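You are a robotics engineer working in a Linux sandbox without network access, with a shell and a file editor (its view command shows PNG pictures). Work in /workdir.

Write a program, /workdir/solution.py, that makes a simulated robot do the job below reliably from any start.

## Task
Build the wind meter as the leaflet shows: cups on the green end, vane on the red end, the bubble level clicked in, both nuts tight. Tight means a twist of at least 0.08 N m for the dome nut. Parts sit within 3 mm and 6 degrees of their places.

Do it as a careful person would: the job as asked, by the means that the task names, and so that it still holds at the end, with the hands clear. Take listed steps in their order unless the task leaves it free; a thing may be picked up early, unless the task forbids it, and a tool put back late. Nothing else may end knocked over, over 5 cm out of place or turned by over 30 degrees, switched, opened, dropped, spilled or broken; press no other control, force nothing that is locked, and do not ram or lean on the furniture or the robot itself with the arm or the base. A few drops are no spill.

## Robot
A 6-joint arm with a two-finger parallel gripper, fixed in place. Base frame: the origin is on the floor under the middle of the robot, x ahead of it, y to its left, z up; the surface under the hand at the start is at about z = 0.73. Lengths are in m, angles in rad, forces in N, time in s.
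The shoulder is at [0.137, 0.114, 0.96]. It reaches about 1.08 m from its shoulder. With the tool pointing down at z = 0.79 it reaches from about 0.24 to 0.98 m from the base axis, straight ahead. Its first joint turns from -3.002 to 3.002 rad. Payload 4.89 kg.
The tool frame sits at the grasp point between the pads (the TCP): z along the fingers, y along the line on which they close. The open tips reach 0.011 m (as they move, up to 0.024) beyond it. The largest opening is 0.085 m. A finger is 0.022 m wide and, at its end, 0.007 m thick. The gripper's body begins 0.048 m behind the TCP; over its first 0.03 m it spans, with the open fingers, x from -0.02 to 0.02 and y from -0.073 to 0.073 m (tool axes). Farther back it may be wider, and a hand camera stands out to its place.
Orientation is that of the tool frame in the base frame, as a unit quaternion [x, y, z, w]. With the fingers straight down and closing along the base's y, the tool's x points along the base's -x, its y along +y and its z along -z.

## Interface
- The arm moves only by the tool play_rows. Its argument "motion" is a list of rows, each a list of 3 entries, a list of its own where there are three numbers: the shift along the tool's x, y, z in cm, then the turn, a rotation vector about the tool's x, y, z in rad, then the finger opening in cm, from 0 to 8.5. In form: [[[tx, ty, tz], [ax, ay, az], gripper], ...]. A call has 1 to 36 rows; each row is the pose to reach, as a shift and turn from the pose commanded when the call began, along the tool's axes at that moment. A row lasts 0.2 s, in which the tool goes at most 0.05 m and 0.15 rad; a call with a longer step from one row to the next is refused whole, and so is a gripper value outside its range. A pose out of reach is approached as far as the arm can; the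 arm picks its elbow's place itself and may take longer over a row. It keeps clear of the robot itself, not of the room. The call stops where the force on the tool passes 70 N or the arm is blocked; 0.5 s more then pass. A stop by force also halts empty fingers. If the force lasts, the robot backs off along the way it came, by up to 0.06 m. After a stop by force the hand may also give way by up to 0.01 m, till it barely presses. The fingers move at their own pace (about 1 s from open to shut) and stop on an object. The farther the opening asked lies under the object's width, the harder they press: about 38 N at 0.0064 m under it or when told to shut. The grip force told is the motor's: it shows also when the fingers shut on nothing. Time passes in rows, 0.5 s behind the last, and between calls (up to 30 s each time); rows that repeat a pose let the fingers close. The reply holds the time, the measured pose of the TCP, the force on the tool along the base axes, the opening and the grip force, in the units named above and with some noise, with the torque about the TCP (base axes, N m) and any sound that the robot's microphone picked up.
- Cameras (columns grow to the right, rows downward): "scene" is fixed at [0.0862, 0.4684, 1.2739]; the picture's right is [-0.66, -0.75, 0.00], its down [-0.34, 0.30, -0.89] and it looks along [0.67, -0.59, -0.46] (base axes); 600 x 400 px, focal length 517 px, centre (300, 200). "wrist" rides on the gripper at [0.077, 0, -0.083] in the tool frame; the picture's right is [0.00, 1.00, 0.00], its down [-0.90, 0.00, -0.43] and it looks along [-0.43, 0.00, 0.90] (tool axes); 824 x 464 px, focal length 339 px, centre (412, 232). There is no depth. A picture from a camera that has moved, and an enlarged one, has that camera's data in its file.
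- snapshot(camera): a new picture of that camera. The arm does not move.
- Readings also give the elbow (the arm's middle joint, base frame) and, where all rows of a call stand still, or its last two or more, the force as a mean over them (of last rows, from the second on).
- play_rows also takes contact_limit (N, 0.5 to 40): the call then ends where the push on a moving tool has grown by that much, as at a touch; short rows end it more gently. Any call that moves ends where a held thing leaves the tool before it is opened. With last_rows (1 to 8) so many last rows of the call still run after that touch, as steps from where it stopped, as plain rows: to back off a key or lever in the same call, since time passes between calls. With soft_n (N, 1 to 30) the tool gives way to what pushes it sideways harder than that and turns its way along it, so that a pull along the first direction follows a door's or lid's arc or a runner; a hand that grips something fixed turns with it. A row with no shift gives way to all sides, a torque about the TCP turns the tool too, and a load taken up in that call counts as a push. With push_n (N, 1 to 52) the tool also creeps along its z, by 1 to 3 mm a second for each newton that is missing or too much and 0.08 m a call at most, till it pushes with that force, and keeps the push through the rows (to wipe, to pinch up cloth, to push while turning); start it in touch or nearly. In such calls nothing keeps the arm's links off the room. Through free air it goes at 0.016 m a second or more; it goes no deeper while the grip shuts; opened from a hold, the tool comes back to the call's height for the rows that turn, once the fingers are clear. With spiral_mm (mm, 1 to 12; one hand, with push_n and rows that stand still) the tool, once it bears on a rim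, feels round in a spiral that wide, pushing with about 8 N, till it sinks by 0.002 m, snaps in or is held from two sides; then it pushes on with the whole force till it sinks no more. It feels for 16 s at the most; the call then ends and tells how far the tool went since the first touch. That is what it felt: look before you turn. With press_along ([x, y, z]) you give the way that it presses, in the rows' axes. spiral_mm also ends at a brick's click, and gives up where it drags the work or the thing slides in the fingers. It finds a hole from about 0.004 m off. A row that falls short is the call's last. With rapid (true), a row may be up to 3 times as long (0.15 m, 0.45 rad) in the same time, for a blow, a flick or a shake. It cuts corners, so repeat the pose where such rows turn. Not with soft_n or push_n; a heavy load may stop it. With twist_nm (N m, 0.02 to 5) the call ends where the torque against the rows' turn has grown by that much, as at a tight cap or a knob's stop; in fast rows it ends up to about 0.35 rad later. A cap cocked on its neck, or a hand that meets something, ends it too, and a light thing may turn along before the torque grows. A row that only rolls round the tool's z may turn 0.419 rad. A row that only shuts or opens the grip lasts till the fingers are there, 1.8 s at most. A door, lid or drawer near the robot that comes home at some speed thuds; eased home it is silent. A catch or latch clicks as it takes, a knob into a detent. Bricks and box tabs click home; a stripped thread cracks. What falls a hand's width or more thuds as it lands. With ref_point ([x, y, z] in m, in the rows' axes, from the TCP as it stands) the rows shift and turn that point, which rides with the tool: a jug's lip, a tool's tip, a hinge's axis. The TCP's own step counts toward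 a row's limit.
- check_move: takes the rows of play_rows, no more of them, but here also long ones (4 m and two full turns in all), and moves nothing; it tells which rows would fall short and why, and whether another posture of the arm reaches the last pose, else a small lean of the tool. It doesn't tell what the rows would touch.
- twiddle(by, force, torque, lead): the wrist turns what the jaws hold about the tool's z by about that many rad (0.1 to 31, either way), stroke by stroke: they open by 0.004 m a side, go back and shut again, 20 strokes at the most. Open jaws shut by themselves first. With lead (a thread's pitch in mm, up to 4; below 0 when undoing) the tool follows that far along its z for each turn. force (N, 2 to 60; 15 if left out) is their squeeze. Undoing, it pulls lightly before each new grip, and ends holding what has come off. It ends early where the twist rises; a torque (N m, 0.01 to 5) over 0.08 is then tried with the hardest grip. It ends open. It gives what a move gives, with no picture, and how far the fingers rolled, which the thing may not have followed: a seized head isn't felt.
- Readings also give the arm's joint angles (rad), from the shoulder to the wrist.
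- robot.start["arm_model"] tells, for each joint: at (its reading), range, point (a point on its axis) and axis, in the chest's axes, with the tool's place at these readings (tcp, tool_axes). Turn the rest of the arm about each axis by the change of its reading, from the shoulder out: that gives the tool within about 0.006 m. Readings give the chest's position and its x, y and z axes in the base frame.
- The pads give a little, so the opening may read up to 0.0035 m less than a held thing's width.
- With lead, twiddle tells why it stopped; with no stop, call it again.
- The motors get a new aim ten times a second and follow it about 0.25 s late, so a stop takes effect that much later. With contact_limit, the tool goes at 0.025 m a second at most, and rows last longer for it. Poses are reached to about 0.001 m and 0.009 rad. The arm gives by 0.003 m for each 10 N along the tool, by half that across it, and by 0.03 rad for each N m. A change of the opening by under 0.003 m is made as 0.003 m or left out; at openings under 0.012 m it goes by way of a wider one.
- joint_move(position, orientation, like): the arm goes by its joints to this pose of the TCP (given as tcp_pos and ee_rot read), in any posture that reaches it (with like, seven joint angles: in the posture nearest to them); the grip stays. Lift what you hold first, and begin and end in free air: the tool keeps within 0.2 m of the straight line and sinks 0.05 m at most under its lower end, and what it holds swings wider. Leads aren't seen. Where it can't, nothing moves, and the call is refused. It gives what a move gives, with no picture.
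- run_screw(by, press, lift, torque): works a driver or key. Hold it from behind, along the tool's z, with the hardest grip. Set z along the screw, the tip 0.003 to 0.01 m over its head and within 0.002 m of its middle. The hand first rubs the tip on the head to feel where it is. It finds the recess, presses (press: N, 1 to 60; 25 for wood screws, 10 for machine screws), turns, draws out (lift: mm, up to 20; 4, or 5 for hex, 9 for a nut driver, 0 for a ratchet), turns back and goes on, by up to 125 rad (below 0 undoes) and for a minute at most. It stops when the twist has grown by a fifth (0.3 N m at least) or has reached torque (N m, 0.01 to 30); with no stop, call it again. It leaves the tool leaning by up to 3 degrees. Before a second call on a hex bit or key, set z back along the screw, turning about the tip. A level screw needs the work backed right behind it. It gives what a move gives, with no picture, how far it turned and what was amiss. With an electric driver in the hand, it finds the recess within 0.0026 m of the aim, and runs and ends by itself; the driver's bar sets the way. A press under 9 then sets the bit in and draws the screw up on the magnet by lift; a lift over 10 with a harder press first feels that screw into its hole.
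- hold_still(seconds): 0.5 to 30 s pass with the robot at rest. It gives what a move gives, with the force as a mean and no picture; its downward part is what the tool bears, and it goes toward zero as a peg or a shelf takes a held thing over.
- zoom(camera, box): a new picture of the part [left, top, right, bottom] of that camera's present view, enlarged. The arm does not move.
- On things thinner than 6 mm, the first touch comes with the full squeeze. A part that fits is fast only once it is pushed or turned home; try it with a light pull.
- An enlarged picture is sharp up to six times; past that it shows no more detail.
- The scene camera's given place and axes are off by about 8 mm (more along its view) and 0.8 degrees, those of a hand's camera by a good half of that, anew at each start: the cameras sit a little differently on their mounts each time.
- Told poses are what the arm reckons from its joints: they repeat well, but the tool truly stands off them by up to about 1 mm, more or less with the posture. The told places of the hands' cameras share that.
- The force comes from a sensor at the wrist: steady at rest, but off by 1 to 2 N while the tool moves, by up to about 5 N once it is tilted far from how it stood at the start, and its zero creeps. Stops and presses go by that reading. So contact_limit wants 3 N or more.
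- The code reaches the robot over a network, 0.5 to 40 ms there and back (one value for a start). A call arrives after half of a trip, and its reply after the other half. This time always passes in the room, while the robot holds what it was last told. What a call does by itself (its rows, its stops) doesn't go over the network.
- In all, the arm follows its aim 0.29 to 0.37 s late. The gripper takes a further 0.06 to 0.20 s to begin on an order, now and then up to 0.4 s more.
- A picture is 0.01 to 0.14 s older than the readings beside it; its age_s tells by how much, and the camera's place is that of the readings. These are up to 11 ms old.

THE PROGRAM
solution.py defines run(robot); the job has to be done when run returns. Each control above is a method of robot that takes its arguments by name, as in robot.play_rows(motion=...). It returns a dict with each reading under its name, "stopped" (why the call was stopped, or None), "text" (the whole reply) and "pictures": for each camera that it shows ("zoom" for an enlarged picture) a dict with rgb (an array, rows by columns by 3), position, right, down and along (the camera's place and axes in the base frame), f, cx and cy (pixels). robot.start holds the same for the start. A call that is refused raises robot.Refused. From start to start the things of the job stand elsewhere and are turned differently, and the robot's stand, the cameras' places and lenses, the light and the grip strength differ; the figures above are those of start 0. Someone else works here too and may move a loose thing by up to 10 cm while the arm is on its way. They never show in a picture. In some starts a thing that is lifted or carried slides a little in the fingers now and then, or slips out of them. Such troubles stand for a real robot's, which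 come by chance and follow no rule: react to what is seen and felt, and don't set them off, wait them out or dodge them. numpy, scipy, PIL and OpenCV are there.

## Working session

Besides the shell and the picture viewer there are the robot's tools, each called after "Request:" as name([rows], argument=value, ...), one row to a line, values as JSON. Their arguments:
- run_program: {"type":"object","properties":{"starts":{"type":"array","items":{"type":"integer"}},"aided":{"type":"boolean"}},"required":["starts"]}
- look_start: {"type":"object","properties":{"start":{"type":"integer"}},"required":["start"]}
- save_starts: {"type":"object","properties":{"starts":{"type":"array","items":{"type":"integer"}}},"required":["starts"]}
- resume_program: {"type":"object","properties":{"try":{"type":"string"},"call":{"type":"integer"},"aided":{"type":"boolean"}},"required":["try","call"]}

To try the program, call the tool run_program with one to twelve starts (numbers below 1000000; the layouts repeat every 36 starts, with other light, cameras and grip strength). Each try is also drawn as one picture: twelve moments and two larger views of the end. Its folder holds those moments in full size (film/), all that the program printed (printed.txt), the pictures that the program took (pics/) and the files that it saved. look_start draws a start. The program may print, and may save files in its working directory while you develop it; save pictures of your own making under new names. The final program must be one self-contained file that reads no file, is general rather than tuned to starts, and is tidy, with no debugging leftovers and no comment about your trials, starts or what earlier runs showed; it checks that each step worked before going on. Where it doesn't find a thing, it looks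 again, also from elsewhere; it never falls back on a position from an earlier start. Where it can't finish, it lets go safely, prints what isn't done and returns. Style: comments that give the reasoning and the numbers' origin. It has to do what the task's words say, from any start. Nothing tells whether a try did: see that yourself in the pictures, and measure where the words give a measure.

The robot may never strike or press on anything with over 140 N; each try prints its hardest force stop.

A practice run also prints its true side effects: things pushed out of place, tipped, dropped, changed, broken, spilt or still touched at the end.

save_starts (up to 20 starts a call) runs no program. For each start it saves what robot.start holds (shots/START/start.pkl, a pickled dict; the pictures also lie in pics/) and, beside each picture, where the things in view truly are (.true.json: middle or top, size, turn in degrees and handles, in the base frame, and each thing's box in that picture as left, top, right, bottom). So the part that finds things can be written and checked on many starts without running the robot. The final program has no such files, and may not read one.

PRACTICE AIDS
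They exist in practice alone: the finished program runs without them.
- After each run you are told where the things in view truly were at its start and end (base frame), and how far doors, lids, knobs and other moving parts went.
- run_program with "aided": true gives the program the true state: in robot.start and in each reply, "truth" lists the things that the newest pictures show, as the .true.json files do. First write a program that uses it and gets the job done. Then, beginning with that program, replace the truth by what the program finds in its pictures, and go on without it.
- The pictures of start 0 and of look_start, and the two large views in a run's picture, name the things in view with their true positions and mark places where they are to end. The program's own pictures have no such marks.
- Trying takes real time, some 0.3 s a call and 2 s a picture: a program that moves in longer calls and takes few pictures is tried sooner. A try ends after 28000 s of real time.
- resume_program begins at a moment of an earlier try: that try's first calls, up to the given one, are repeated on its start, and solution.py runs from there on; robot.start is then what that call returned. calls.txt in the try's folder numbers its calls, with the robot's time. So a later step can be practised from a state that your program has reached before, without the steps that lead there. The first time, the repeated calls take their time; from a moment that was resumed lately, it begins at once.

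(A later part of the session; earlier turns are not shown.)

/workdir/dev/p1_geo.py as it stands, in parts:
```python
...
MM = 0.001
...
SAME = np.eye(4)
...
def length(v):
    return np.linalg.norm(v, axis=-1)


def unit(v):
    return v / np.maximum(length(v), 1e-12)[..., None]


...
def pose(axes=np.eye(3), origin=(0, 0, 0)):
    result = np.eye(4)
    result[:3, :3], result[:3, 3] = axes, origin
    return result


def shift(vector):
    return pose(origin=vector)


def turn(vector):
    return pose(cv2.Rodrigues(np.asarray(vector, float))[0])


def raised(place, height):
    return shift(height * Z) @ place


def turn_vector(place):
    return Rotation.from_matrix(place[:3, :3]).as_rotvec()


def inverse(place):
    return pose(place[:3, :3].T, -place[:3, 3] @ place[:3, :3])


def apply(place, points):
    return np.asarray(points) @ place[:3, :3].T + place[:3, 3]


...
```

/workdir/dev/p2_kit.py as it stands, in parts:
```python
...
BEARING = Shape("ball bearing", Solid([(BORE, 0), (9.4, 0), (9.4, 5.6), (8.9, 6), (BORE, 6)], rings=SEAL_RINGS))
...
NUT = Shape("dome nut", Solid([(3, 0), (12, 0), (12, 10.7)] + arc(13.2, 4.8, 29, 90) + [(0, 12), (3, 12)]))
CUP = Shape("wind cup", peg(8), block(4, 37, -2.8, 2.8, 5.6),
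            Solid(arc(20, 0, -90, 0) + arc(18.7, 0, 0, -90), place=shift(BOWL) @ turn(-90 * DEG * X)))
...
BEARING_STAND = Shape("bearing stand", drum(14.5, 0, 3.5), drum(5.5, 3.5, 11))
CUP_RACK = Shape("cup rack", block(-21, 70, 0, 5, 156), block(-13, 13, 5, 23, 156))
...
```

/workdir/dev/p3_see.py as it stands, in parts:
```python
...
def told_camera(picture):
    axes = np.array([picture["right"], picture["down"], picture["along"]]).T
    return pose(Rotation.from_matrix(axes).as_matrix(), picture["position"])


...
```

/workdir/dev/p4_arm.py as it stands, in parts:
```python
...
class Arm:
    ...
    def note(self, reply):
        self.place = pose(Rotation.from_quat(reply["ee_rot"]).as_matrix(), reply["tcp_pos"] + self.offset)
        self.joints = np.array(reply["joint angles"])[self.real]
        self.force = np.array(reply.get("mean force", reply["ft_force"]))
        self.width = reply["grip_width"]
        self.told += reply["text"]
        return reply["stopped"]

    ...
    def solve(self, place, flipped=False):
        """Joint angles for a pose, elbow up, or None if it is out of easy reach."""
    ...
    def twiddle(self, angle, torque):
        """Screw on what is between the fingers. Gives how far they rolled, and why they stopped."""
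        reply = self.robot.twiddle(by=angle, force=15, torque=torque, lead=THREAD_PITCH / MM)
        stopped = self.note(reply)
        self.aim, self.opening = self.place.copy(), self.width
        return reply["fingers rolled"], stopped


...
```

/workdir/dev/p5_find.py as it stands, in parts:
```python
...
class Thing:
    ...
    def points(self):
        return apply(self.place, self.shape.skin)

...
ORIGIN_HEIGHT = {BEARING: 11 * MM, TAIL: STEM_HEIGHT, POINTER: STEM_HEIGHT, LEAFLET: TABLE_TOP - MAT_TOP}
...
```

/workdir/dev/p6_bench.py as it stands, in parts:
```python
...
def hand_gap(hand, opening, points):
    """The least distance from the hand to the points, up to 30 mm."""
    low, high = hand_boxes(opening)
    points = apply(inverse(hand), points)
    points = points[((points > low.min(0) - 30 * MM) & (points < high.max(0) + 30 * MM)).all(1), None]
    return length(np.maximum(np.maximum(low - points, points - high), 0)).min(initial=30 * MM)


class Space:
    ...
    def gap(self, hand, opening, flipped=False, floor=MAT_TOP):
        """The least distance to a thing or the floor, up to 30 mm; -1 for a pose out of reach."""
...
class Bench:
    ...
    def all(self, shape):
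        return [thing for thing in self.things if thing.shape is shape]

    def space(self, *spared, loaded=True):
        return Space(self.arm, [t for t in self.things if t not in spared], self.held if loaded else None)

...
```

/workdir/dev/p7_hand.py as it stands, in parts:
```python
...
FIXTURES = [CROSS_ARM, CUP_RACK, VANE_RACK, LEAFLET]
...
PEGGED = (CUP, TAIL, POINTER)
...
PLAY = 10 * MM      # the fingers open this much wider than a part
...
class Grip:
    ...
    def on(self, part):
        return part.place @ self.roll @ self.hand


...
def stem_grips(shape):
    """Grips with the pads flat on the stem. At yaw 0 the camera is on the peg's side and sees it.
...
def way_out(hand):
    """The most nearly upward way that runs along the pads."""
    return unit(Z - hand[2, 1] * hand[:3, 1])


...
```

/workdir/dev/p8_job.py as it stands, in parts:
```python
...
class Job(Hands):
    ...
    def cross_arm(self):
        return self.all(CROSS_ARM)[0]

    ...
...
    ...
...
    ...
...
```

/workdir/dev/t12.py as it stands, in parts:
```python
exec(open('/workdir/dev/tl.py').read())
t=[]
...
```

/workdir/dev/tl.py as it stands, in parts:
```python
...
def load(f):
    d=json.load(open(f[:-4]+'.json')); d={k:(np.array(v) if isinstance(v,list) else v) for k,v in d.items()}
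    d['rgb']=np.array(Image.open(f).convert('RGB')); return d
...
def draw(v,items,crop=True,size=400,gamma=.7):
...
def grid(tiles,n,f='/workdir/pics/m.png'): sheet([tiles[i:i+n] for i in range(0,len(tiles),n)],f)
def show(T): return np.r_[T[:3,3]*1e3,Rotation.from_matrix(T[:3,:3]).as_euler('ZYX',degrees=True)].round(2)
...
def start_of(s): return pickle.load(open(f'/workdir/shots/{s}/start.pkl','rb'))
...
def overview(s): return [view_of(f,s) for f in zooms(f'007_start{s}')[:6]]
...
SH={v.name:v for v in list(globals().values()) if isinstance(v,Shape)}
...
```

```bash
        """Look from two sides at a hub, which may have turned on its shaft. Gives the views."""
        hub, views = end.rotor[0], []
        top = end.part(NUT) or Thing(SHAFT_TIP, shift(end.tip))
        whole = assembled("rotor", [(part.shape, inverse(hub.place) @ part.place) for part in end.rotor + [top]])
        place, points = hub.place, hub.middle + 1.4 * (hub.points - hub.middle)
        for slant in (0, 35 * DEG):
            views.append(self.look_at([self.cross_arm] + end.parts, points, near, slant, views))
            if len(views) == 1:
                place = locate(views, whole, place, 6 * MM, 60 * DEG if hub.shape is CUP_HUB else np.pi)[0]
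        place, met = locate(views, whole, place, 2 * MM, 4 * DEG)
        if len(end.filled) < len(end.sockets):
            # Parts droop in their sockets, so the hub alone gives the last tenths.
            for view in views:
                view.covers = [Thing(part.shape, place @ inverse(hub.place) @ part.place) for part in end.rotor[1:]]
            place, met = fit(views, hub.shape, place, slack([2, 2, 0.5], [0.05, 0.05, 3]))
        print("   rotor", round(met, 2), show(place), "moved", show(inverse(hub.place) @ place)); tile("rotor", views, hub.shape if len(end.filled) < len(end.sockets) else whole, place)    #DEV
        if met < 0.3:
            raise Trouble(f"the {hub.shape.name} is not where it was")
        self.note_turn(end, heading(place[:3, 0]) - heading(hub.place[:3, 0]))
        self.note_tip(end, end.tip + (place[:3, 3] - hub.place[:3, 3]) * (1, 1, 0))
        return views

    def over(self, end):
        return shift(end.tip + 60 * MM * Z) @ pointing_down(self.arm.bearing(end.tip))

    # Moves that several steps share

    def carry(self, shape, ends, seat, travel, yaws=YAWS, leans=LEANS):
        """Take a round part, unless it is in the hand already, and hold it just over its way in.

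        seat is a function, as the cross arm is looked at on the way. Gives the place aimed at.
        """
        if not self.held:
            seats = [(seat() @ turn(yaw * Z), 0) for yaw in yaws]
            self.take(*self.plan_pick(self.loose_parts(shape), round_grips(shape, leans), seats, travel)[:2])
        turned = turn(yaws[self.choose_seat([seat() @ turn(yaw * Z) for yaw in yaws], travel)] * Z)
        for end in ends:
            self.find_tip(end, self.hand_for(raised(seat() @ turned, travel + 20 * MM)))
        place = seat() @ turned
        self.go(self.hand_for(raised(place, travel + 15 * MM)))
        self.check_held()
        self.arm.settle(self.hand_for(raised(place, travel + 3 * MM)))
        return place

    def push(self, height, hardest, end=None, sound=None):
        """Push down, 2.5 mm or about 5 N at a time, until the tool stands firm near a height.

        The cross arm starts to tip at 9 N on an end, 65 mm outside its foot. Aiming inward
        holds it up by its shaft. Gives how far short of the height the tool has stayed.
        """
        arm = self.arm
        arm.move(rest=2)
        start, zero, force, inward, stalls = arm.aim, arm.force[2], 0.0, np.zeros(3), 0
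        sag = start[2, 3] - arm.place[2, 3]
        for depth in np.arange(1, 40) * 2.5 * MM:
            before = arm.place[2, 3]
            if end:
                lever = 65 * MM / (before - MAT_TOP - 20 * MM)
                inward = unit((self.cross_arm.middle - end.tip) * (1, 1, 0)) * max(force - 6, 0) * lever
            stopped = arm.move(shift(inward / STIFFNESS - depth * Z) @ start, step=5 * MM, rest=2)
            force, short = arm.force[2] - zero, arm.place[2, 3] - height
            print("      push %.1f" % (short / MM), arm.force, (arm.place[:2, 3] - start[:2, 3]) / MM, arm.width)    #DEV
            stalls = stalls + 1 if before - arm.place[2, 3] < 0.7 * MM and short < 0.5 * MM else 0
            if stopped or force > hardest or short < -3 * MM or stalls == 2 or (sound and sound in arm.told):
                break
        arm.move(shift((arm.place[2, 3] + sag - start[2, 3] + 0.5 * MM) * Z) @ start, step=5 * MM, rest=1)
        return short

    def tips_over(self, top, opening, clear):
        """Bring the fingertips clear above top, whose y is the line to close on. Gives the hand on it."""
        arm = self.arm
        hands = [top @ pads_on(0, yaw, 0, opening, 0) for yaw in (0, np.pi)]
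        hands = [hand for hand in hands if arm.solve(raised(hand, clear)) is not None]
        if not hands:
            raise Trouble("there is no room to press")
        hand = min(hands, key=lambda h: abs(arm.solve(raised(h, clear))[5] - arm.joints[5]))
        self.go(raised(hand, clear), opening)
        return hand

    def press_with_tips(self, hand, hardest, end=None, sound=None):
        arm = self.arm
        clear = arm.aim[2, 3] - hand[2, 3]
        arm.settle(raised(hand, clear))
        arm.feel(-(clear + 2 * MM) * Z, step=2 * MM)
        print("   tips touch %.1f" % ((arm.place[2, 3] - hand[2, 3]) / MM), arm.width)    #DEV
        short = self.push(hand[2, 3], hardest, end, sound)
        self.rise(clear - short)
        return short

    def turn_rotor(self, end, angle):
        """Turn a hub on its shaft by its rim. The pads sit 6 mm toward a socket, clear of the other two."""
        arm, hub, space = self.arm, end.rotor[0], self.space(*end.rotor)
        width = HOLDS[hub.shape][0] * MM
        options = []
        for socket, yaw, lean in itertools.product(end.sockets, (0, np.pi), LEANS[:5]):
            hand = hub.place @ turn(socket * Z) @ shift(6 * MM * X) @ pads_on(7 * MM, yaw, lean, width, 0)
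            path = [about(hub.place[:3, 3], share * angle) @ hand for share in np.linspace(0, 1, 13)]
            joints = [arm.solve(raised(hand, 40 * MM)) for hand in path]
            if (all(j is not None for j in joints) and np.abs(np.diff(joints, axis=0)).max() < 1
                    and min(hand_gap(path[0], width + PLAY, part.points) for part in end.rotor) > 1.5 * MM
                    and min(space.gap(hand, width + PLAY) for hand in path) > 1.5 * MM):
                options.append((10 * abs(lean) + abs(joints[0][5] - arm.joints[5]), path))
        if not options:
            raise Trouble(f"the {hub.shape.name} cannot be turned")
        path = min(options, key=lambda option: option[0])[1]
        self.go(raised(path[0], 40 * MM), width + PLAY)
        arm.move(raised(path[0], 28 * MM))
        if not arm.feel(-28 * MM * Z, step=3 * MM):
            arm.grip(width - SQUEEZE)
            stopped = arm.move(*path[1:], rest=2, twist_nm=0.3)
            print("   turned", np.degrees(angle), arm.width, arm.force, stopped, re.findall("ft_torque.*", arm.told)[-2:])    #DEV
            self.note_turn(end, heading(arm.place[:3, 1]) - heading(path[0][:3, 1]))
            arm.grip(width + PLAY)
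        self.rise(path[0][2, 3] + 40 * MM - arm.aim[2, 3])

    # The steps

    def bring_near(self):
        """Slide the cross arm in a little if the fingers cannot point straight down over a shaft."""
        arm, cross_arm, width = self.arm, self.cross_arm, 28 * MM

        def in_reach(change):
            tips = [apply(change, end.tip) for end in self.ends]
            return all(arm.solve(shift(tip + 45 * MM * Z + 5 * MM * level_way(arm.bearing(tip)))
                                 @ pointing_down(arm.bearing(tip))) is not None for tip in tips)

        if in_reach(SAME):
            return
        space, middle, inward = self.space(cross_arm), cross_arm.place[:3, 3], arm.bearing(cross_arm.middle) + np.pi
        options = []
        for way, veer, turned in itertools.product(np.arange(0, 41, 5) * MM, LEANS[::2] * 2 - LEANS[1] * 0, np.arange(-21, 22, 3) * DEG):
            pass
E
python - <<'E'
s=open('/workdir/dev/p8_job.py').read()
s=s[:s.index("        options = []\n        for way, veer")]
s+='''        # It stays within 4 cm and 21 degrees of where it stood.
        moves = sorted(itertools.product(np.arange(0, 41, 5) * MM, np.arange(-75, 76, 25) * DEG, np.arange(-21, 22, 3) * DEG),
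                       key=lambda move: move[0] + 0.002 * abs(move[1]) + 0.07 * abs(move[2]))
        hands = [cross_arm.place @ pads_on(38 * MM, yaw, lean, width, 0) for lean in LEANS[:3] for yaw in (0, np.pi)]
        for (way, veer, turned), hand in itertools.product(moves, hands):
            changes = [shift(share * way * level_way(inward + veer)) @ about(middle, share * turned) for share in (0, 0.5, 1)]
            if (in_reach(changes[-1]) and arm.solve(raised(hand, 40 * MM)) is not None
                    and all(space.gap(change @ hand, width + PLAY) > 4 * MM for change in changes)
                    and all(space.tree.query(apply(change, cross_arm.points))[0].min() > 4 * MM for change in changes[1:])):
                break
        else:
            raise Trouble("there is no room to bring the cross arm within reach")
        print("   bring", way, np.degrees([veer, turned]))    #DEV
        self.go(raised(hand, 40 * MM), width + PLAY)
        arm.move(raised(hand, 22 * MM))
        if arm.feel(-22 * MM * Z, step=3 * MM) or abs(arm.grip(width - SQUEEZE) - width) > 3 * MM:
            arm.grip(width + PLAY)
            self.rise(30 * MM)
            raise Trouble("the fingers missed the cross arm")
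        before = arm.place
        arm.move(raised(hand, 2 * MM), raised(changes[-1] @ hand, 2 * MM), changes[-1] @ hand, step=4 * MM, rest=2)
        print("   dragged", show(inverse(changes[-1] @ hand) @ arm.place), arm.force)    #DEV
        self.move_assembly(changes[-1] if length((arm.place - changes[-1] @ before)[:3, 3]) < 3 * MM else SAME)
        arm.grip(width + PLAY)
        self.rise(40 * MM)
        self.survey_again()
        if not in_reach(shift(4 * MM * level_way(inward))):
            raise Trouble("the cross arm did not come within reach")

    def click_level_in(self):
        arm = self.arm

        def seat():
            return shift(np.mean([end.tip + (LEVEL_HEIGHT - end.top) * Z for end in self.ends], 0))

        for _ in range(3):
            place = self.carry(LEVEL, self.ends, seat, 3 * MM)
            arm.told = ""
            self.push(self.hand_for(place)[2, 3] - 0.5 * MM, 45, sound="snap")
            level = self.let_go(25 * MM)
            if "snap" not in arm.told:
                # The fingers may slide along it before it clicks; their tips cannot.
                self.inspect(level)
                if length((level.place - place)[:2, 3]) > 1.2 * MM:
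                    continue
                hand = self.tips_over(raised(self.cross_arm.place, place[2, 3] + 12 * MM - MAT_TOP), 0, 12 * MM)
                if self.press_with_tips(raised(hand, -0.5 * MM), 55, sound="snap") > 1 * MM and "snap" not in arm.told:
                    continue
            level.place = place
            self.fitted.append(level)
            return
        raise Trouble("the bubble level does not click in")

    def slide_on(self, shape, end):
        """Sensors, housings and hubs slide freely down their shaft."""
        yaws = {VANE_HUB: [self.north], CUP_HUB: self.arm.bearing(end.tip) + np.array([90, 210, 330]) * DEG}.get(shape, YAWS)
        travel = end.top - end.heights[shape]
        seat = self.carry(shape, [end], lambda: end.seat(shape), travel, yaws)
        # The rows are short where the bore meets the tip and the end of the thread, and at the seat.
        bore = travel - {TALL_HOUSING: 46, SHORT_HOUSING: 24}.get(shape, 4) * MM
        self.lower(seat, ((bore + 9 * MM, 3 * MM), (bore - 11 * MM, 1.5 * MM), (6 * MM, 3 * MM), (-5 * MM, 1 * MM)), 3 * MM)
        self.note_fitted(self.let_go(travel + 15 * MM), seat, end)

    def press_bearing_on(self, end):
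        """It takes some 25 N all the way, twice what the pads hold. So it is set on, then pushed."""
        travel = end.top - end.heights[BEARING]
        if not end.part(BEARING):
            seat = self.carry(BEARING, [end], lambda: end.seat(BEARING), travel, leans=LEANS[:3])
            self.arm.feel(-7 * MM * Z)
            self.push(self.hand_for(raised(seat, travel - 2 * MM))[2, 3], 11, end)
            self.note_fitted(self.let_go(18 * MM), seat, end)
        # The fingers close along the beam, so that one of them keeps the shaft from leaning out.
        bearing, across = end.part(BEARING), turn((self.north + np.pi / 2) * Z)
        self.tips_over(raised(end.seat(BEARING), 6 * MM) @ across, 10 * MM, travel + 12 * MM)
        view = self.look(apply(shift(end.tip - 8 * MM * Z), 2 * BEARING.skin))
        places = spread(raised(end.seat(BEARING), travel / 2), (shift, Z, travel / 2, 0.5 * MM))
        place = places[rate_places([view], BEARING, places, 1 * MM).argmax()]
        place, met = locate([view], BEARING, place, 1.5 * MM, rise=1)
        print("   bearing", round(met, 2), show(inverse(end.seat(BEARING)) @ place)); tile("bearing", [view], BEARING, place)    #DEV
        if met < 0.4:
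            self.note_loose(bearing, end)
            raise Trouble("the ball bearing did not stay on its shaft")
        hand = self.tips_over(raised(end.seat(BEARING), 6 * MM) @ across, 10 * MM, travel + 6 * MM)
        short = self.press_with_tips(hand, 60, end)
        self.find_tip(end, self.arm.aim)
        if short > 1.2 * MM:
            raise Trouble("the ball bearing is not home")

    def plug_in(self, shape, end, count=1):
        """Stand a cup, the tail or the pointer in a socket, unless so many are there already."""
        arm, hub = self.arm, end.rotor[0]
        if sum(part.shape is shape for part in end.parts) >= count:
            return
        free = [angle for angle, kind in end.sockets.items() if kind is shape and angle not in end.filled]
        if not self.held:
            turns = np.arange(-180, 180, 15) * DEG
            options = list(itertools.product(free, turns))
            seats = [(hub.place @ socket_at(angle + turned), (3 + abs(turned)) * bool(turned)) for angle, turned in options]
            # The hub may be turned first, so its other parts count as they stand to the socket.
            others = np.concatenate([apply(inverse(socket_at(free[0])) @ socket_at(angle), kind.skin)
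                                     for angle, kind in end.sockets.items() if angle != free[0]])
            grips = [grip for grip in stem_grips(shape) if hand_gap(grip.hand, grip.width + PLAY, others) > 3 * MM]
            part, grip, number = self.plan_pick(self.loose_parts(shape), grips, seats, 2 * PEG_DEPTH, end.rotor[1:])
            if options[number][1]:
                self.turn_rotor(end, options[number][1])
                self.inspect(part)
            self.take(part, grip)
        angle = free[self.choose_seat([hub.place @ socket_at(angle) for angle in free], 2 * PEG_DEPTH)]
        self.find_rotor(end, self.hand_for(raised(hub.place @ socket_at(angle), 40 * MM)))
        seat = hub.place @ socket_at(angle)
        self.go(self.hand_for(raised(seat, 32 * MM)), flipped=is_sideways(self.hand_for(seat)))
        self.check_held()
        arm.settle(self.hand_for(raised(seat, PEG_DEPTH + 5 * MM)))
        self.lower(seat, ((-4 * MM, 1 * MM),), 4.5 * MM)
        part = end.filled[angle] = self.let_go(30 * MM)
        self.note_fitted(part, seat, end)
        try:
            self.check_plugged(part, end, angle)
        except Trouble:
            self.note_loose(part, end)
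            raise

    def check_plugged(self, part, end, angle):
        """A part's play lets it droop by some 5 degrees, which lifts its head by 1 mm, until the nut is on."""
        hub = end.rotor[0]
        for _ in range(2):
            self.inspect(part, [2, 4, 6])
            seen, part.place = part.place, hub.place @ socket_at(angle)
            self.note_turn(end, wrap(heading(seen[:3, 0]) - heading(part.place[:3, 0])))
            off = inverse(part.place) @ seen
            print("   sits", show(off))    #DEV
            if length(off[:2, 3]) > 3.5 * MM or off[2, 2] < np.cos(11 * DEG):
                break
            if off[2, 3] < 2.5 * MM:
                return
            self.press_with_tips(self.tips_over(part.place @ shift([4 * MM, 0, STEM_HALF]), 0, 18 * MM), 10, end)
        raise Trouble(f"the {part.shape.name} does not sit in its socket")

    def align(self, end):
        """Turn a rotor as the leaflet draws it: a cup toward the middle, the pointer along the arrow."""
        hub = end.rotor[0]
        for _ in range(3):
            self.find_rotor(end, self.over(end))
            angle = wrap(self.north - heading(hub.place[:3, 0]), 2 * np.pi / (3 if hub.shape is CUP_HUB else 1))
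            print("   off north %.1f" % np.degrees(angle))    #DEV
            if abs(angle) < 3 * DEG:
                return
            self.turn_rotor(end, angle)

    def screw_nut_on(self, end):
        """The thread takes six turns, after which the twist rises."""
        arm, width, travel = self.arm, HOLDS[NUT][0] * MM, end.top - end.heights[NUT]
        if not end.part(NUT):
            seat = self.carry(NUT, [end], lambda: end.seat(NUT), travel, leans=LEANS[:1])
            arm.feel(-9 * MM * Z)
            print("   nut touch", show(inverse(seat) @ arm.place @ self.held.place))    #DEV
            arm.move(raised(arm.aim, -1.5 * MM))
            self.things.append(self.held)
            self.note_fitted(self.held, raised(seat, 6 * MM), end)
            self.held, arm.loaded = None, False
        else:
            hand = end.part(NUT).place @ inverse(pose(end.part(NUT).place[:3, :3])) @ pads_on(3 * MM, arm.bearing(end.tip), 0, width)
            self.go(raised(hand, 25 * MM), width + PLAY)
            if arm.feel(-25 * MM * Z, step=3 * MM):
                self.rise(25 * MM)
                raise Trouble("the fingers met something at a dome nut")
        nut, turned, stopped = end.part(NUT), 0.0, None
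        for _ in range(6):
            rolled, stopped = arm.twiddle(min(31, 52 - turned), TIGHT)
            turned += rolled
            if stopped or turned > 48:
                break
        arm.grip(max(arm.width, width + PLAY))
        self.rise(30 * MM)
        nut.place = raised(end.seat(NUT), max(6 * MM - THREAD_PITCH * turned / (2 * np.pi), 0) * 0)
        views = self.find_rotor(end, self.over(end))
        places = spread(raised(end.seat(NUT), 3 * MM), (shift, Z, 5 * MM, 0.3 * MM))
        nut.place, met = fit(views, NUT, places[rate_places(views, NUT, places, 0.3 * MM).argmax()], slack([1, 1, 1], 0.01))
        print("   nut", round(met, 2), round(turned, 1), stopped, show(inverse(end.seat(NUT)) @ nut.place)); tile("nut", views, NUT, nut.place)    #DEV
        if met < 0.3:
            self.note_loose(nut, end)
            raise Trouble("a dome nut did not stay on its shaft")
        if "twist" not in (stopped or "") or nut.place[2, 3] - end.seat(NUT)[2, 3] > 2 * MM:
            raise Trouble("a dome nut is not tight")

    def steps(self):
        """The leaflet's steps, in its order."""
        green, red = self.ends
        return [("find the parts", self.find_everything),
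                ("bring the cross arm within reach", self.bring_near),
                ("click the bubble level in", self.click_level_in),
                ("put the speed sensor on", self.slide_on, SPEED_SENSOR, green),
                ("put the direction sensor on", self.slide_on, DIRECTION_SENSOR, red),
                ("put the tall housing on", self.slide_on, TALL_HOUSING, green),
                ("put the short housing on", self.slide_on, SHORT_HOUSING, red),
                ("press the green end's bearing on", self.press_bearing_on, green),
                ("press the red end's bearing on", self.press_bearing_on, red),
                ("put the cup hub on", self.slide_on, CUP_HUB, green),
                ("put the vane hub on", self.slide_on, VANE_HUB, red),
                ("plug the first cup in", self.plug_in, CUP, green, 1),
                ("plug the second cup in", self.plug_in, CUP, green, 2),
                ("plug the third cup in", self.plug_in, CUP, green, 3),
                ("plug the tail in", self.plug_in, TAIL, red),
                ("plug the pointer in", self.plug_in, POINTER, red),
                ("turn the cups as drawn", self.align, green),
                ("turn the vane as drawn", self.align, red),
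                ("screw the green end's nut tight", self.screw_nut_on, green),
                ("screw the red end's nut tight", self.screw_nut_on, red)]

    def attempt(self, step, *arguments):
        """Do a step. After a trouble, look over the bench again, each time from elsewhere, and retry."""
        for slant in (None, 0.0, 20 * DEG, -12 * DEG, 10 * DEG):
            try:
                if slant is not None:
                    self.recover(slant)
                return step(*arguments)
            except (Trouble, self.arm.robot.Refused) as trouble:
                print(f"Trouble: {trouble}")
                last = trouble
        raise Trouble(last)

    def recover(self, slant):
        arm = self.arm
        if self.held and not arm.holding:
            self.held, arm.loaded = None, False
        if self.all(CROSS_ARM):
            self.survey_again(slant)

    def withdraw(self):
        """Lay down what the hand still holds, and stand clear of the work."""
        if self.held and self.arm.holding:
            places = self.spare_places(self.held)
            self.set_down(places[self.choose_seat(places, 10 * MM)])
        spot = self.arm.base + 0.45 * level_way(heading(self.arm.place[:3, 3] - self.arm.base)) + 0.07 * Z
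        self.go(shift(spot) @ pointing_down(self.arm.bearing(spot)))
'''
s=s.replace("        nut.place = raised(end.seat(NUT), max(6 * MM - THREAD_PITCH * turned / (2 * np.pi), 0) * 0)\n","        nut.place = end.seat(NUT)\n")
s=s.replace("hand = end.part(NUT).place @ inverse(pose(end.part(NUT).place[:3, :3])) @ pads_on(","hand = shift(end.part(NUT).place[:3, 3]) @ pads_on(")
open('/workdir/dev/p8_job.py','w').write(s)
E
cat > e7.py <<'E'

def run(robot):
    spy=Spy(robot)
    if RESUME: job=resume_state(spy,RESUME)
    else: job=Job(spy); job.k=0
    steps=job.steps()
    try:
        while job.k<len(steps):
            print('##',job.k,steps[job.k][0],'call',spy.n,'t',spy.clock,'wall',round(time.monotonic()-T0)); job.arm.told=''; save_state(job)
            job.attempt(*steps[job.k][1:]); job.k+=1
        print('## done call',spy.n,'t',spy.clock); job.arm.told=''; save_state(job)
        job.look_at([job.cross_arm]+job.fitted,job.cross_arm.points,job.over(job.green),50*DEG,distance=.3)
    except Trouble as e: print('GAVE UP',e); _print('GAVE UP',job.k,e)
    except Cap: _print('CAP'); return
    except Exception: print(traceback.format_exc()); _print('CRASH'); return
    try: job.withdraw()
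    except Exception: print(traceback.format_exc())
RESUME=None
E
sed -i 's/^MAXCALLS=1500; MAXWALL=3000/MAXCALLS=1500; MAXWALL=4500/' d_dev.py
./mk.sh e7.py; python -c "import pyflakes" ; grep -n "def overview" -A8 tl.py; sed -n 40,80p tl.py
```

```text
64:def overview(s): return [view_of(f,s) for f in zooms(f'007_start{s}')[:6]]
65-SS=(1,3,4,5,6,7,8,9,12,16)
66-SH={v.name:v for v in list(globals().values()) if isinstance(v,Shape)}
67-def over(v,items,scale=1):
68-    im=v.rgb.copy()
69-    for sh,T in items:
70-        for x,y in v.project(apply(T,v.outline(sh,T,900)[0])).round().astype(int):
71-            if 0<=x<im.shape[1] and 0<=y<im.shape[0]: im[y,x]=(255,0,255)
72-    return cv2.resize(im[::-1,::-1],None,fx=scale,fy=scale,interpolation=cv2.INTER_AREA)
            if refit: T,_=fit(vs,sh,T,sl,reach=.6*MM)
            out.append(T); tot+=sharp(vs,sh,T)
        return tot/len(sets),out
    for st in steps:
        best,Ts=ev(dims,True)
        for k in dims:
            for sg in (1,-1):
                while True:
                    d=dict(dims);d[k]+=sg*st; s,t=ev(d,REFIT)
                    if s>best+1e-4: best,dims,Ts=s,d,t
                    else: break
    print(make(**dims).name,round(best,3),{k:round(v,2) for k,v in dims.items()},[show(T) for T in Ts][:2]); return dims,Ts
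REFIT=True
at=lambda x,y,z=.738,a=0: shift([x,y,z])@turn(a*DEG*Z)
class R_: pass
def start_of(s): return pickle.load(open(f'/workdir/shots/{s}/start.pkl','rb'))
def truth(s):
    out={}
    for c in ('scene','wrist'):
        for t in json.load(open(f'/workdir/shots/{s}/pics/000_{c}.true.json'))['things']: out[(t['name'],tuple(t['centre']))]=t
    return list(out.values())
def mount_of(s):
    st=start_of(s); return inverse(pose(Rotation.from_quat(st['ee_rot']).as_matrix(),st['tcp_pos']))@told_camera(st['pictures']['wrist'])
def view_of(f,s,cor=SAME,op=.085): d=load(f); return View(d,cor,told_camera(d)@inverse(mount_of(s%36 if not os.path.exists(f'/workdir/shots/{s}') else s)),op)
def overview(s): return [view_of(f,s) for f in zooms(f'007_start{s}')[:6]]
SS=(1,3,4,5,6,7,8,9,12,16)
SH={v.name:v for v in list(globals().values()) if isinstance(v,Shape)}
def over(v,items,scale=1):
    im=v.rgb.copy()
    for sh,T in items:
        for x,y in v.project(apply(T,v.outline(sh,T,900)[0])).round().astype(int):
            if 0<=x<im.shape[1] and 0<=y<im.shape[0]: im[y,x]=(255,0,255)
    return cv2.resize(im[::-1,::-1],None,fx=scale,fy=scale,interpolation=cv2.INTER_AREA)
def cor_of(run,s):
    """recompute the calibration of a run from its pictures"""
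    import re
    l=[x for x in open(f'/workdir/runs/{run}/log.txt') if x.strip().startswith('calibration [')][0]
    a=np.array(re.findall(r'-?\d+\.?\d*',l),float)
    return shift(a[:3]*MM)@pose(Rotation.from_euler('ZYX',a[3:6],degrees=True).as_matrix())
Traceback (most recent call last):
  File "<string>", line 1, in <module>
    import pyflakes
ModuleNotFoundError: No module named 'pyflakes'
```

```bash
cd /workdir/dev; ls /tmp/k*.pkl; cat > t15.py <<'E'
"""offline smoke test of the planning: perfect robot, stubbed vision"""
exec(open('/workdir/dev/tl.py').read())
import re,traceback,builtins
VERB='-v' in sys.argv
def print(*a,**k):
    if VERB or str(a[0]).startswith(('==','Trouble','   bring','   turned','!!')): builtins.print(*[x for x in a],**k)
def tile(*a,**k): pass
def dump_held(*a): pass
def locate(views,shape,place,*a,**k): return place,.9
def fit(views,shape,place,*a,**k): return place,.9
search=fit
def rate_places(views,shape,places,*a,**k):
    r=np.zeros(len(places)); r[len(places)//2 if shape is not NUT else 7]=1; return r
class Fake:
    class Refused(Exception): pass
    def __init__(s,n):
        s.start=start_of(n); s.P=pose(Rotation.from_quat(s.start['ee_rot']).as_matrix(),s.start['tcp_pos']); s.flip=False; s.w=.085; s.cmd=.085; s.n=0; s.t=0; s.pics=0
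        s.mount=inverse(s.P)@told_camera(s.start['pictures']['wrist']); s.j=np.array(s.start['joint angles']); s.tw=0
    def reply(s,**k):
        s.n+=1
        return dict(dict(tcp_pos=s.P[:3,3].copy(),ee_rot=Rotation.from_matrix(s.P[:3,:3]).as_quat(),ft_force=[0,0,0],grip_width=s.w,text='snap',stopped=None),**{'joint angles':s.j},**k)
    def setp(s,P):
        s.P=P; j=s.arm.solve(P,s.flip)
        if j is None: print('!! out of reach',show(P),s.flip)
        else:
            if np.abs(j-s.j[s.arm.real]).max()>1 and not s.jump: print('!! joint jump',j,s.j[s.arm.real])
            s.j=s.j.copy(); s.j[s.arm.real]=j
        s.jump=False
    jump=False
    def play_rows(s,motion,**k):
        P0=s.P; last=SAME; assert len(motion)<=36
        for t,a,g in motion:
            M=pose(turn(a)[:3,:3],np.array(t)/100); d=inverse(last)@M; last=M
            assert length(d[:3,3])<=.05 and length(turn_vector(d))<=.15,show(d); assert 0<=g<=8.5
            s.setp(P0@M); s.t+=.2
        g/=100; s.t+=.6
        if abs(g-s.cmd)>1e-6:
            s.w=max(g+.007,.006)-(.001 if g==0 else 0) if g<s.cmd and length(last[:3,3])<1e-6 else g; s.cmd=g
        return s.reply()
    def zoom(s,camera,box):
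        C=s.P@s.mount; s.pics+=1; s.n+=1
        return dict(pictures=dict(zoom=dict(rgb=np.zeros((20,30,3),np.uint8),position=C[:3,3],right=C[:3,0],down=C[:3,1],along=C[:3,2],f=339,cx=15,cy=10)))
    def joint_move(s,position,orientation,like):
        s.flip=like[s.arm.real[4]]<0; s.jump=True; s.setp(pose(Rotation.from_quat(orientation).as_matrix(),position)); return s.reply()
    def twiddle(s,**k):
        s.tw+=1; s.w=s.cmd=.032; return s.reply(**{'fingers rolled':19,'stopped':None if s.tw%2 else 'twist'})
for n in [int(a) for a in sys.argv[1:] if a[0]!='-']:
    rb=Fake(n); job=Job(rb); rb.arm=job.arm; cor,job.mat,things=pickle.load(open(f'/tmp/k{n}.pkl','rb'))
    job.things=[Thing(SH[a],b) for a,b in things]
    job.things += [Thing(BEARING_STAND, raised(t.place, -ORIGIN_HEIGHT[BEARING])) for t in job.all(BEARING)]
    for end in job.ends: end.tip = apply(job.cross_arm.place @ end.offset, end.top * Z)
    job.survey_again=lambda s=0: job.overview(s)
    job.overview(); t0=time.time(); print('==',n,[round(np.degrees(np.arctan2(t.place[2,1],t.place[2,2]))) for t in job.all(CUP)])
    try:
        for st in job.steps()[1:]:
            t1=time.time(); job.attempt(*st[1:]); print('#',st[0],rb.n,round(rb.t),round(time.time()-t1,1))
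            if time.time()-t1>15: print('!! slow',st[0],round(time.time()-t1))
        job.withdraw()
    except Exception: print('!!',st[0],traceback.format_exc()[-700:])
    print('== calls',rb.n,'pics',rb.pics,'t',round(rb.t),'cpu',round(time.time()-t0))
E
timeout 550 python t15.py 8 -v 2>&1 | grep -vE 'push|seen|in hand|took|gripped|tip|lowered|rotor|sits' | cut -c1-200 | head -90
```

```text
/tmp/k1.pkl
/tmp/k12.pkl
/tmp/k16.pkl
/tmp/k3.pkl
/tmp/k4.pkl
/tmp/k5.pkl
/tmp/k6.pkl
/tmp/k7.pkl
/tmp/k8.pkl
/tmp/k9.pkl
== 8 [3, 29, 96]
# bring the cross arm within reach 12 14 0.0
   grip 9.9 [  0.     0.    29.63 135.     0.   180.  ] 14
# click the bubble level in 38 45 2.2
   grip 6.2 [ -3.34   5.79  27.88 120.    30.   180.  ] 16
# put the speed sensor on 58 78 3.1
   grip 9.7 [  0.     0.    25.57 165.     0.   180.  ] 12
# put the direction sensor on 78 106 1.4
   grip 9.9 [  0.     0.    48.77 165.     0.   180.  ] 13
# put the tall housing on 99 138 1.4
   grip 7.8 [  -3.4     1.96   28.14  150.     20.   -180.  ] 13
# put the short housing on 120 170 1.4
   grip 5.8 [   0.      0.     24.17  150.      0.   -180.  ] 14
   bearing 0.9 [ 0.   0.  18.8  0.   0.   0. ]
# press the green end's bearing on 151 208 1.9
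   grip 5.9 [  0.     0.    24.17 180.     0.   180.  ] 10
   bearing 0.9 [ 0.   0.  18.8  0.   0.   0. ]
# press the red end's bearing on 182 246 2.3
   grip 10.0 [   0.      0.     25.24 -150.      0.    180.  ] 2
# put the cup hub on 202 273 1.2
   grip 8.6 [   0.      0.     25.24  105.      0.   -180.  ] 0
# put the vane hub on 223 306 1.2
   grip 4.8 [  22.     19.21    0.   -180.      0.    -90.  ] 36
# plug the first cup in 253 361 3.8
Trouble: there is no room to take the wind cup
Trouble: there is no room to take the wind cup
Trouble: there is no room to take the wind cup
Trouble: there is no room to take the wind cup
Trouble: there is no room to take the wind cup
!! plug the second cup in Traceback (most recent call last):
  File "/workdir/dev/t15.py", line 56, in <module>
    t1=time.time(); job.attempt(*st[1:]); print('#',st[0],rb.n,round(rb.t),round(time.time()-t1,1))
                    ~~~~~~~~~~~^^^^^^^^^
  File "/workdir/dev/p8_job.py", line 513, in attempt
    raise Trouble(last)
Trouble: there is no room to take the wind cup

== calls 341 pics 110 t 478 cpu 39
```

```bash
cd /workdir/dev; cat > t16.py <<'E'
exec(open('/workdir/dev/t15.py').read().split("for n in [int")[0])
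import builtins; P=builtins.print
tiles=[]
for n in [int(a) for a in sys.argv[1:] if a[0]!='-']:
    rb=Fake(n); job=Job(rb); rb.arm=job.arm; cor,job.mat,things=pickle.load(open(f'/tmp/k{n}.pkl','rb'))
    job.things=[Thing(SH[a],b) for a,b in things]; vs=overview(n)
    for v in vs: v.camera=v.told@cor
    job.things=[t for t in job.things if t.shape in FIXTURES or t.shape in PEGGED]
    for c in job.all(CUP):
        here=job.space(c,loaded=False); floor=c.points[:,2].min(); out=[]
        for g in stem_grips(CUP):
            h=g.on(c)
            if h[2,2]>-.6: continue
            gaps=[here.gap(shift(k*way_out(h))@h,g.width+PLAY,False,floor) for k in (.0015,.015,.045)]
            out.append((min(min(gaps),hand_gap(h,g.width+7*MM,c.points))*1e3,g.cost,hand_gap(h,g.width+7*MM,c.points)*1e3,np.array(gaps)*1e3))
        ok=[o for o in out if o[0]>.5]
        P(n,show(c.place),'feasible',len(ok),'of',len(out),'cheapest',sorted(ok or out,key=lambda o:o[1])[0])
    c=job.all(CUP_RACK)[0]; v=min(vs,key=lambda v:unit(c.middle-v.eye)[2])
    tiles.append(draw(v,[(t.shape,t.place) for t in job.all(CUP)+[c] if length(t.middle-c.middle)<.13],size=380))
grid(tiles,5,'/tmp/m.png')
E
python t16.py 1 3 4 5 6 7 8 9 12 16
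```

```text
1 [853.3  248.24 746.1  156.37  -7.54 151.  ] feasible 6 of 36 cheapest (np.float64(0.8717264721263518), np.float64(7.445427266222308), np.float64(0.8717264721263518), array([ 1.2327, 11.4868, 30.    ]))
1 [976.03 276.94 738.08 156.9  -10.08  89.37] feasible 36 of 140 cheapest (np.float64(1.6801210571343421), np.float64(3.2566370614359172), np.float64(1.6801210571343421), array([ 9.2336, 22.7328, 30.    ]))
1 [625.05 159.63 735.13  55.37  -8.66  86.2 ] feasible 130 of 140 cheapest (np.float64(3.6999999999999202), np.float64(2.0), np.float64(3.6999999999999202), array([ 5.7697, 19.2407, 30.    ]))
3 [836.91 193.6  760.35  89.73   1.83   4.15] feasible 0 of 10 cheapest (np.float64(0.0), np.float64(0.0), np.float64(2.6925824035671506), array([ 0.    ,  5.7617, 30.    ]))
3 [898.28 193.59 760.53  90.06   2.64   3.71] feasible 0 of 10 cheapest (np.float64(0.0), np.float64(0.0), np.float64(2.6925824035672536), array([ 0.    , 10.5929, 30.    ]))
3 [1011.38  301.04  747.17  -50.86    1.1    55.47] feasible 0 of 108 cheapest (-1000.0, np.float64(2.0), np.float64(3.699999999999809), array([-1000., -1000., -1000.]))
4 [891.71 290.3  740.42 -77.76  -7.65  85.92] feasible 48 of 140 cheapest (np.float64(2.0126838393236843), np.float64(2.0), np.float64(3.6999999999998647), array([ 2.0127,  3.4562, 30.    ]))
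4 [878.57 288.3  741.48 143.46  -6.84 126.79] feasible 6 of 100 cheapest (np.float64(1.0366632507885603), np.float64(7.979350694547071), np.float64(1.0366632507885603), array([ 2.6381, 13.834 , 30.    ]))
4 [620.63 194.51 738.07 104.14  -8.33  80.9 ] feasible 124 of 140 cheapest (np.float64(3.6999999999998647), np.float64(2.0), np.float64(3.6999999999998647), array([ 4.7685, 18.1023, 30.    ]))
5 [783.53  38.91 755.22  89.7    4.26   3.77] feasible 0 of 10 cheapest (np.float64(0.0), np.float64(0.0), np.float64(2.6925824035671453), array([ 0.    ,  4.9282, 30.    ]))
5 [846.52  39.02 759.63  89.66   6.69   2.19] feasible 0 of 10 cheapest (np.float64(0.0), np.float64(0.0), np.float64(2.6925824035672434), array([ 0.    ,  9.1614, 30.    ]))
5 [959.45 121.88 740.22  50.35  -4.98 145.14] feasible 0 of 52 cheapest (-1000.0, np.float64(4.094395102393195), np.float64(3.2563233940982697), array([-1000., -1000., -1000.]))
6 [391.06 876.77 737.87 -51.44  -6.2   68.84] feasible 8 of 138 cheapest (np.float64(0.8717264721262769), np.float64(7.445427266222308), np.float64(0.8717264721262769), array([10.8174, 24.3147, 30.    ]))
6 [335.28 707.52 750.2   56.41  -8.04  95.03] feasible 0 of 140 cheapest (np.float64(0.0), np.float64(2.0), np.float64(3.6999999999998927), array([ 0.    ,  0.    , 29.2751]))
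6 [276.93 620.11 740.37  78.98 -14.54  82.71] feasible 2 of 136 cheapest (np.float64(0.6467943532255799), np.float64(9.120943348136864), np.float64(0.7610688134238701), array([ 0.6468,  8.4548, 29.9551]))
7 [1019.48  168.3   733.37   97.66  -10.84   93.52] feasible 8 of 140 cheapest (np.float64(2.4815292857505904), np.float64(6.817108735504349), np.float64(2.4815292857505904), array([ 5.1887, 17.1906, 23.7082]))
7 [834.99 224.75 740.63 -66.35 -19.39  90.07] feasible 50 of 120 cheapest (np.float64(2.432452835116408), np.float64(2.6283185307179586), np.float64(2.8033700926026386), array([ 2.4325, 15.8916, 30.    ]))
7 [682.09 161.9  747.51   0.17  -4.81  79.65] feasible 77 of 140 cheapest (np.float64(3.699999999999972), np.float64(2.0), np.float64(3.699999999999972), array([ 7.0953, 20.3773, 30.    ]))
8 [849.03 148.17 762.74  90.13   6.03   3.04] feasible 0 of 10 cheapest (np.float64(0.0), np.float64(0.0), np.float64(2.692582403567037), array([ 0.    , 12.1544, 30.    ]))
8 [766.38 121.02 748.8   99.86  -1.4   28.83] feasible 2 of 46 cheapest (np.float64(0.6521410870851496), np.float64(6.722713633111153), np.float64(3.006567774607372), array([ 0.6521, 10.5244, 29.3428]))
8 [850.68 311.52 737.13 -37.72  -9.34  95.8 ] feasible 102 of 140 cheapest (np.float64(3.6999999999998647), np.float64(2.0), np.float64(3.6999999999998647), array([ 4.7858, 18.2186, 30.    ]))
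9 [ 504.69 -456.07  762.66   43.58    2.7     4.83] feasible 0 of 10 cheapest (np.float64(0.0), np.float64(0.0), np.float64(2.6925824035672328), array([ 0.    , 12.4153, 30.    ]))
9 [ 546.33 -500.5   763.95   44.29    4.65   -2.32] feasible 0 of 10 cheapest (np.float64(0.41435853966677316), np.float64(0.0), np.float64(2.6925824035671324), array([ 0.4144, 13.8698, 30.    ]))
9 [ 682.42 -488.29  741.51  157.75  -10.74  121.48] feasible 46 of 116 cheapest (np.float64(1.3482232058777965), np.float64(2.6283185307179586), np.float64(2.8033700926026155), array([ 1.3482, 12.9358, 30.    ]))
12 [894.47 243.87 763.46  89.44   4.63   3.45] feasible 0 of 10 cheapest (np.float64(0.0), np.float64(0.0), np.float64(2.6925824035671506), array([ 0.    , 13.1163, 30.    ]))
12 [1046.68  270.82  742.66   92.82   -4.21  146.43] feasible 0 of 44 cheapest (-1000.0, np.float64(4.094395102393195), np.float64(3.256323394098254), array([-1000., -1000., -1000.]))
12 [831.68 243.88 766.87  90.3    1.71  -0.25] feasible 6 of 10 cheapest (np.float64(2.69258240356714), np.float64(0.0), np.float64(2.69258240356714), array([ 4.5427, 18.0367, 30.    ]))
16 [744.15 146.48 760.64  88.46   5.28   1.93] feasible 0 of 10 cheapest (np.float64(0.0), np.float64(0.0), np.float64(2.6925824035671453), array([ 0.    , 10.6145, 30.    ]))
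16 [860.66 185.   748.13 122.23   8.84  78.48] feasible 6 of 136 cheapest (np.float64(1.6806099117055575), np.float64(6.722713633111153), np.float64(3.256323394098365), array([ 1.6806, 15.1044, 30.    ]))
16 [932.58 190.47 738.84  53.71  -4.29  96.98] feasible 38 of 140 cheapest (np.float64(3.6999999999998647), np.float64(2.6283185307179586), np.float64(3.6999999999998647), array([ 3.8736,  9.1287, 20.0508]))
```

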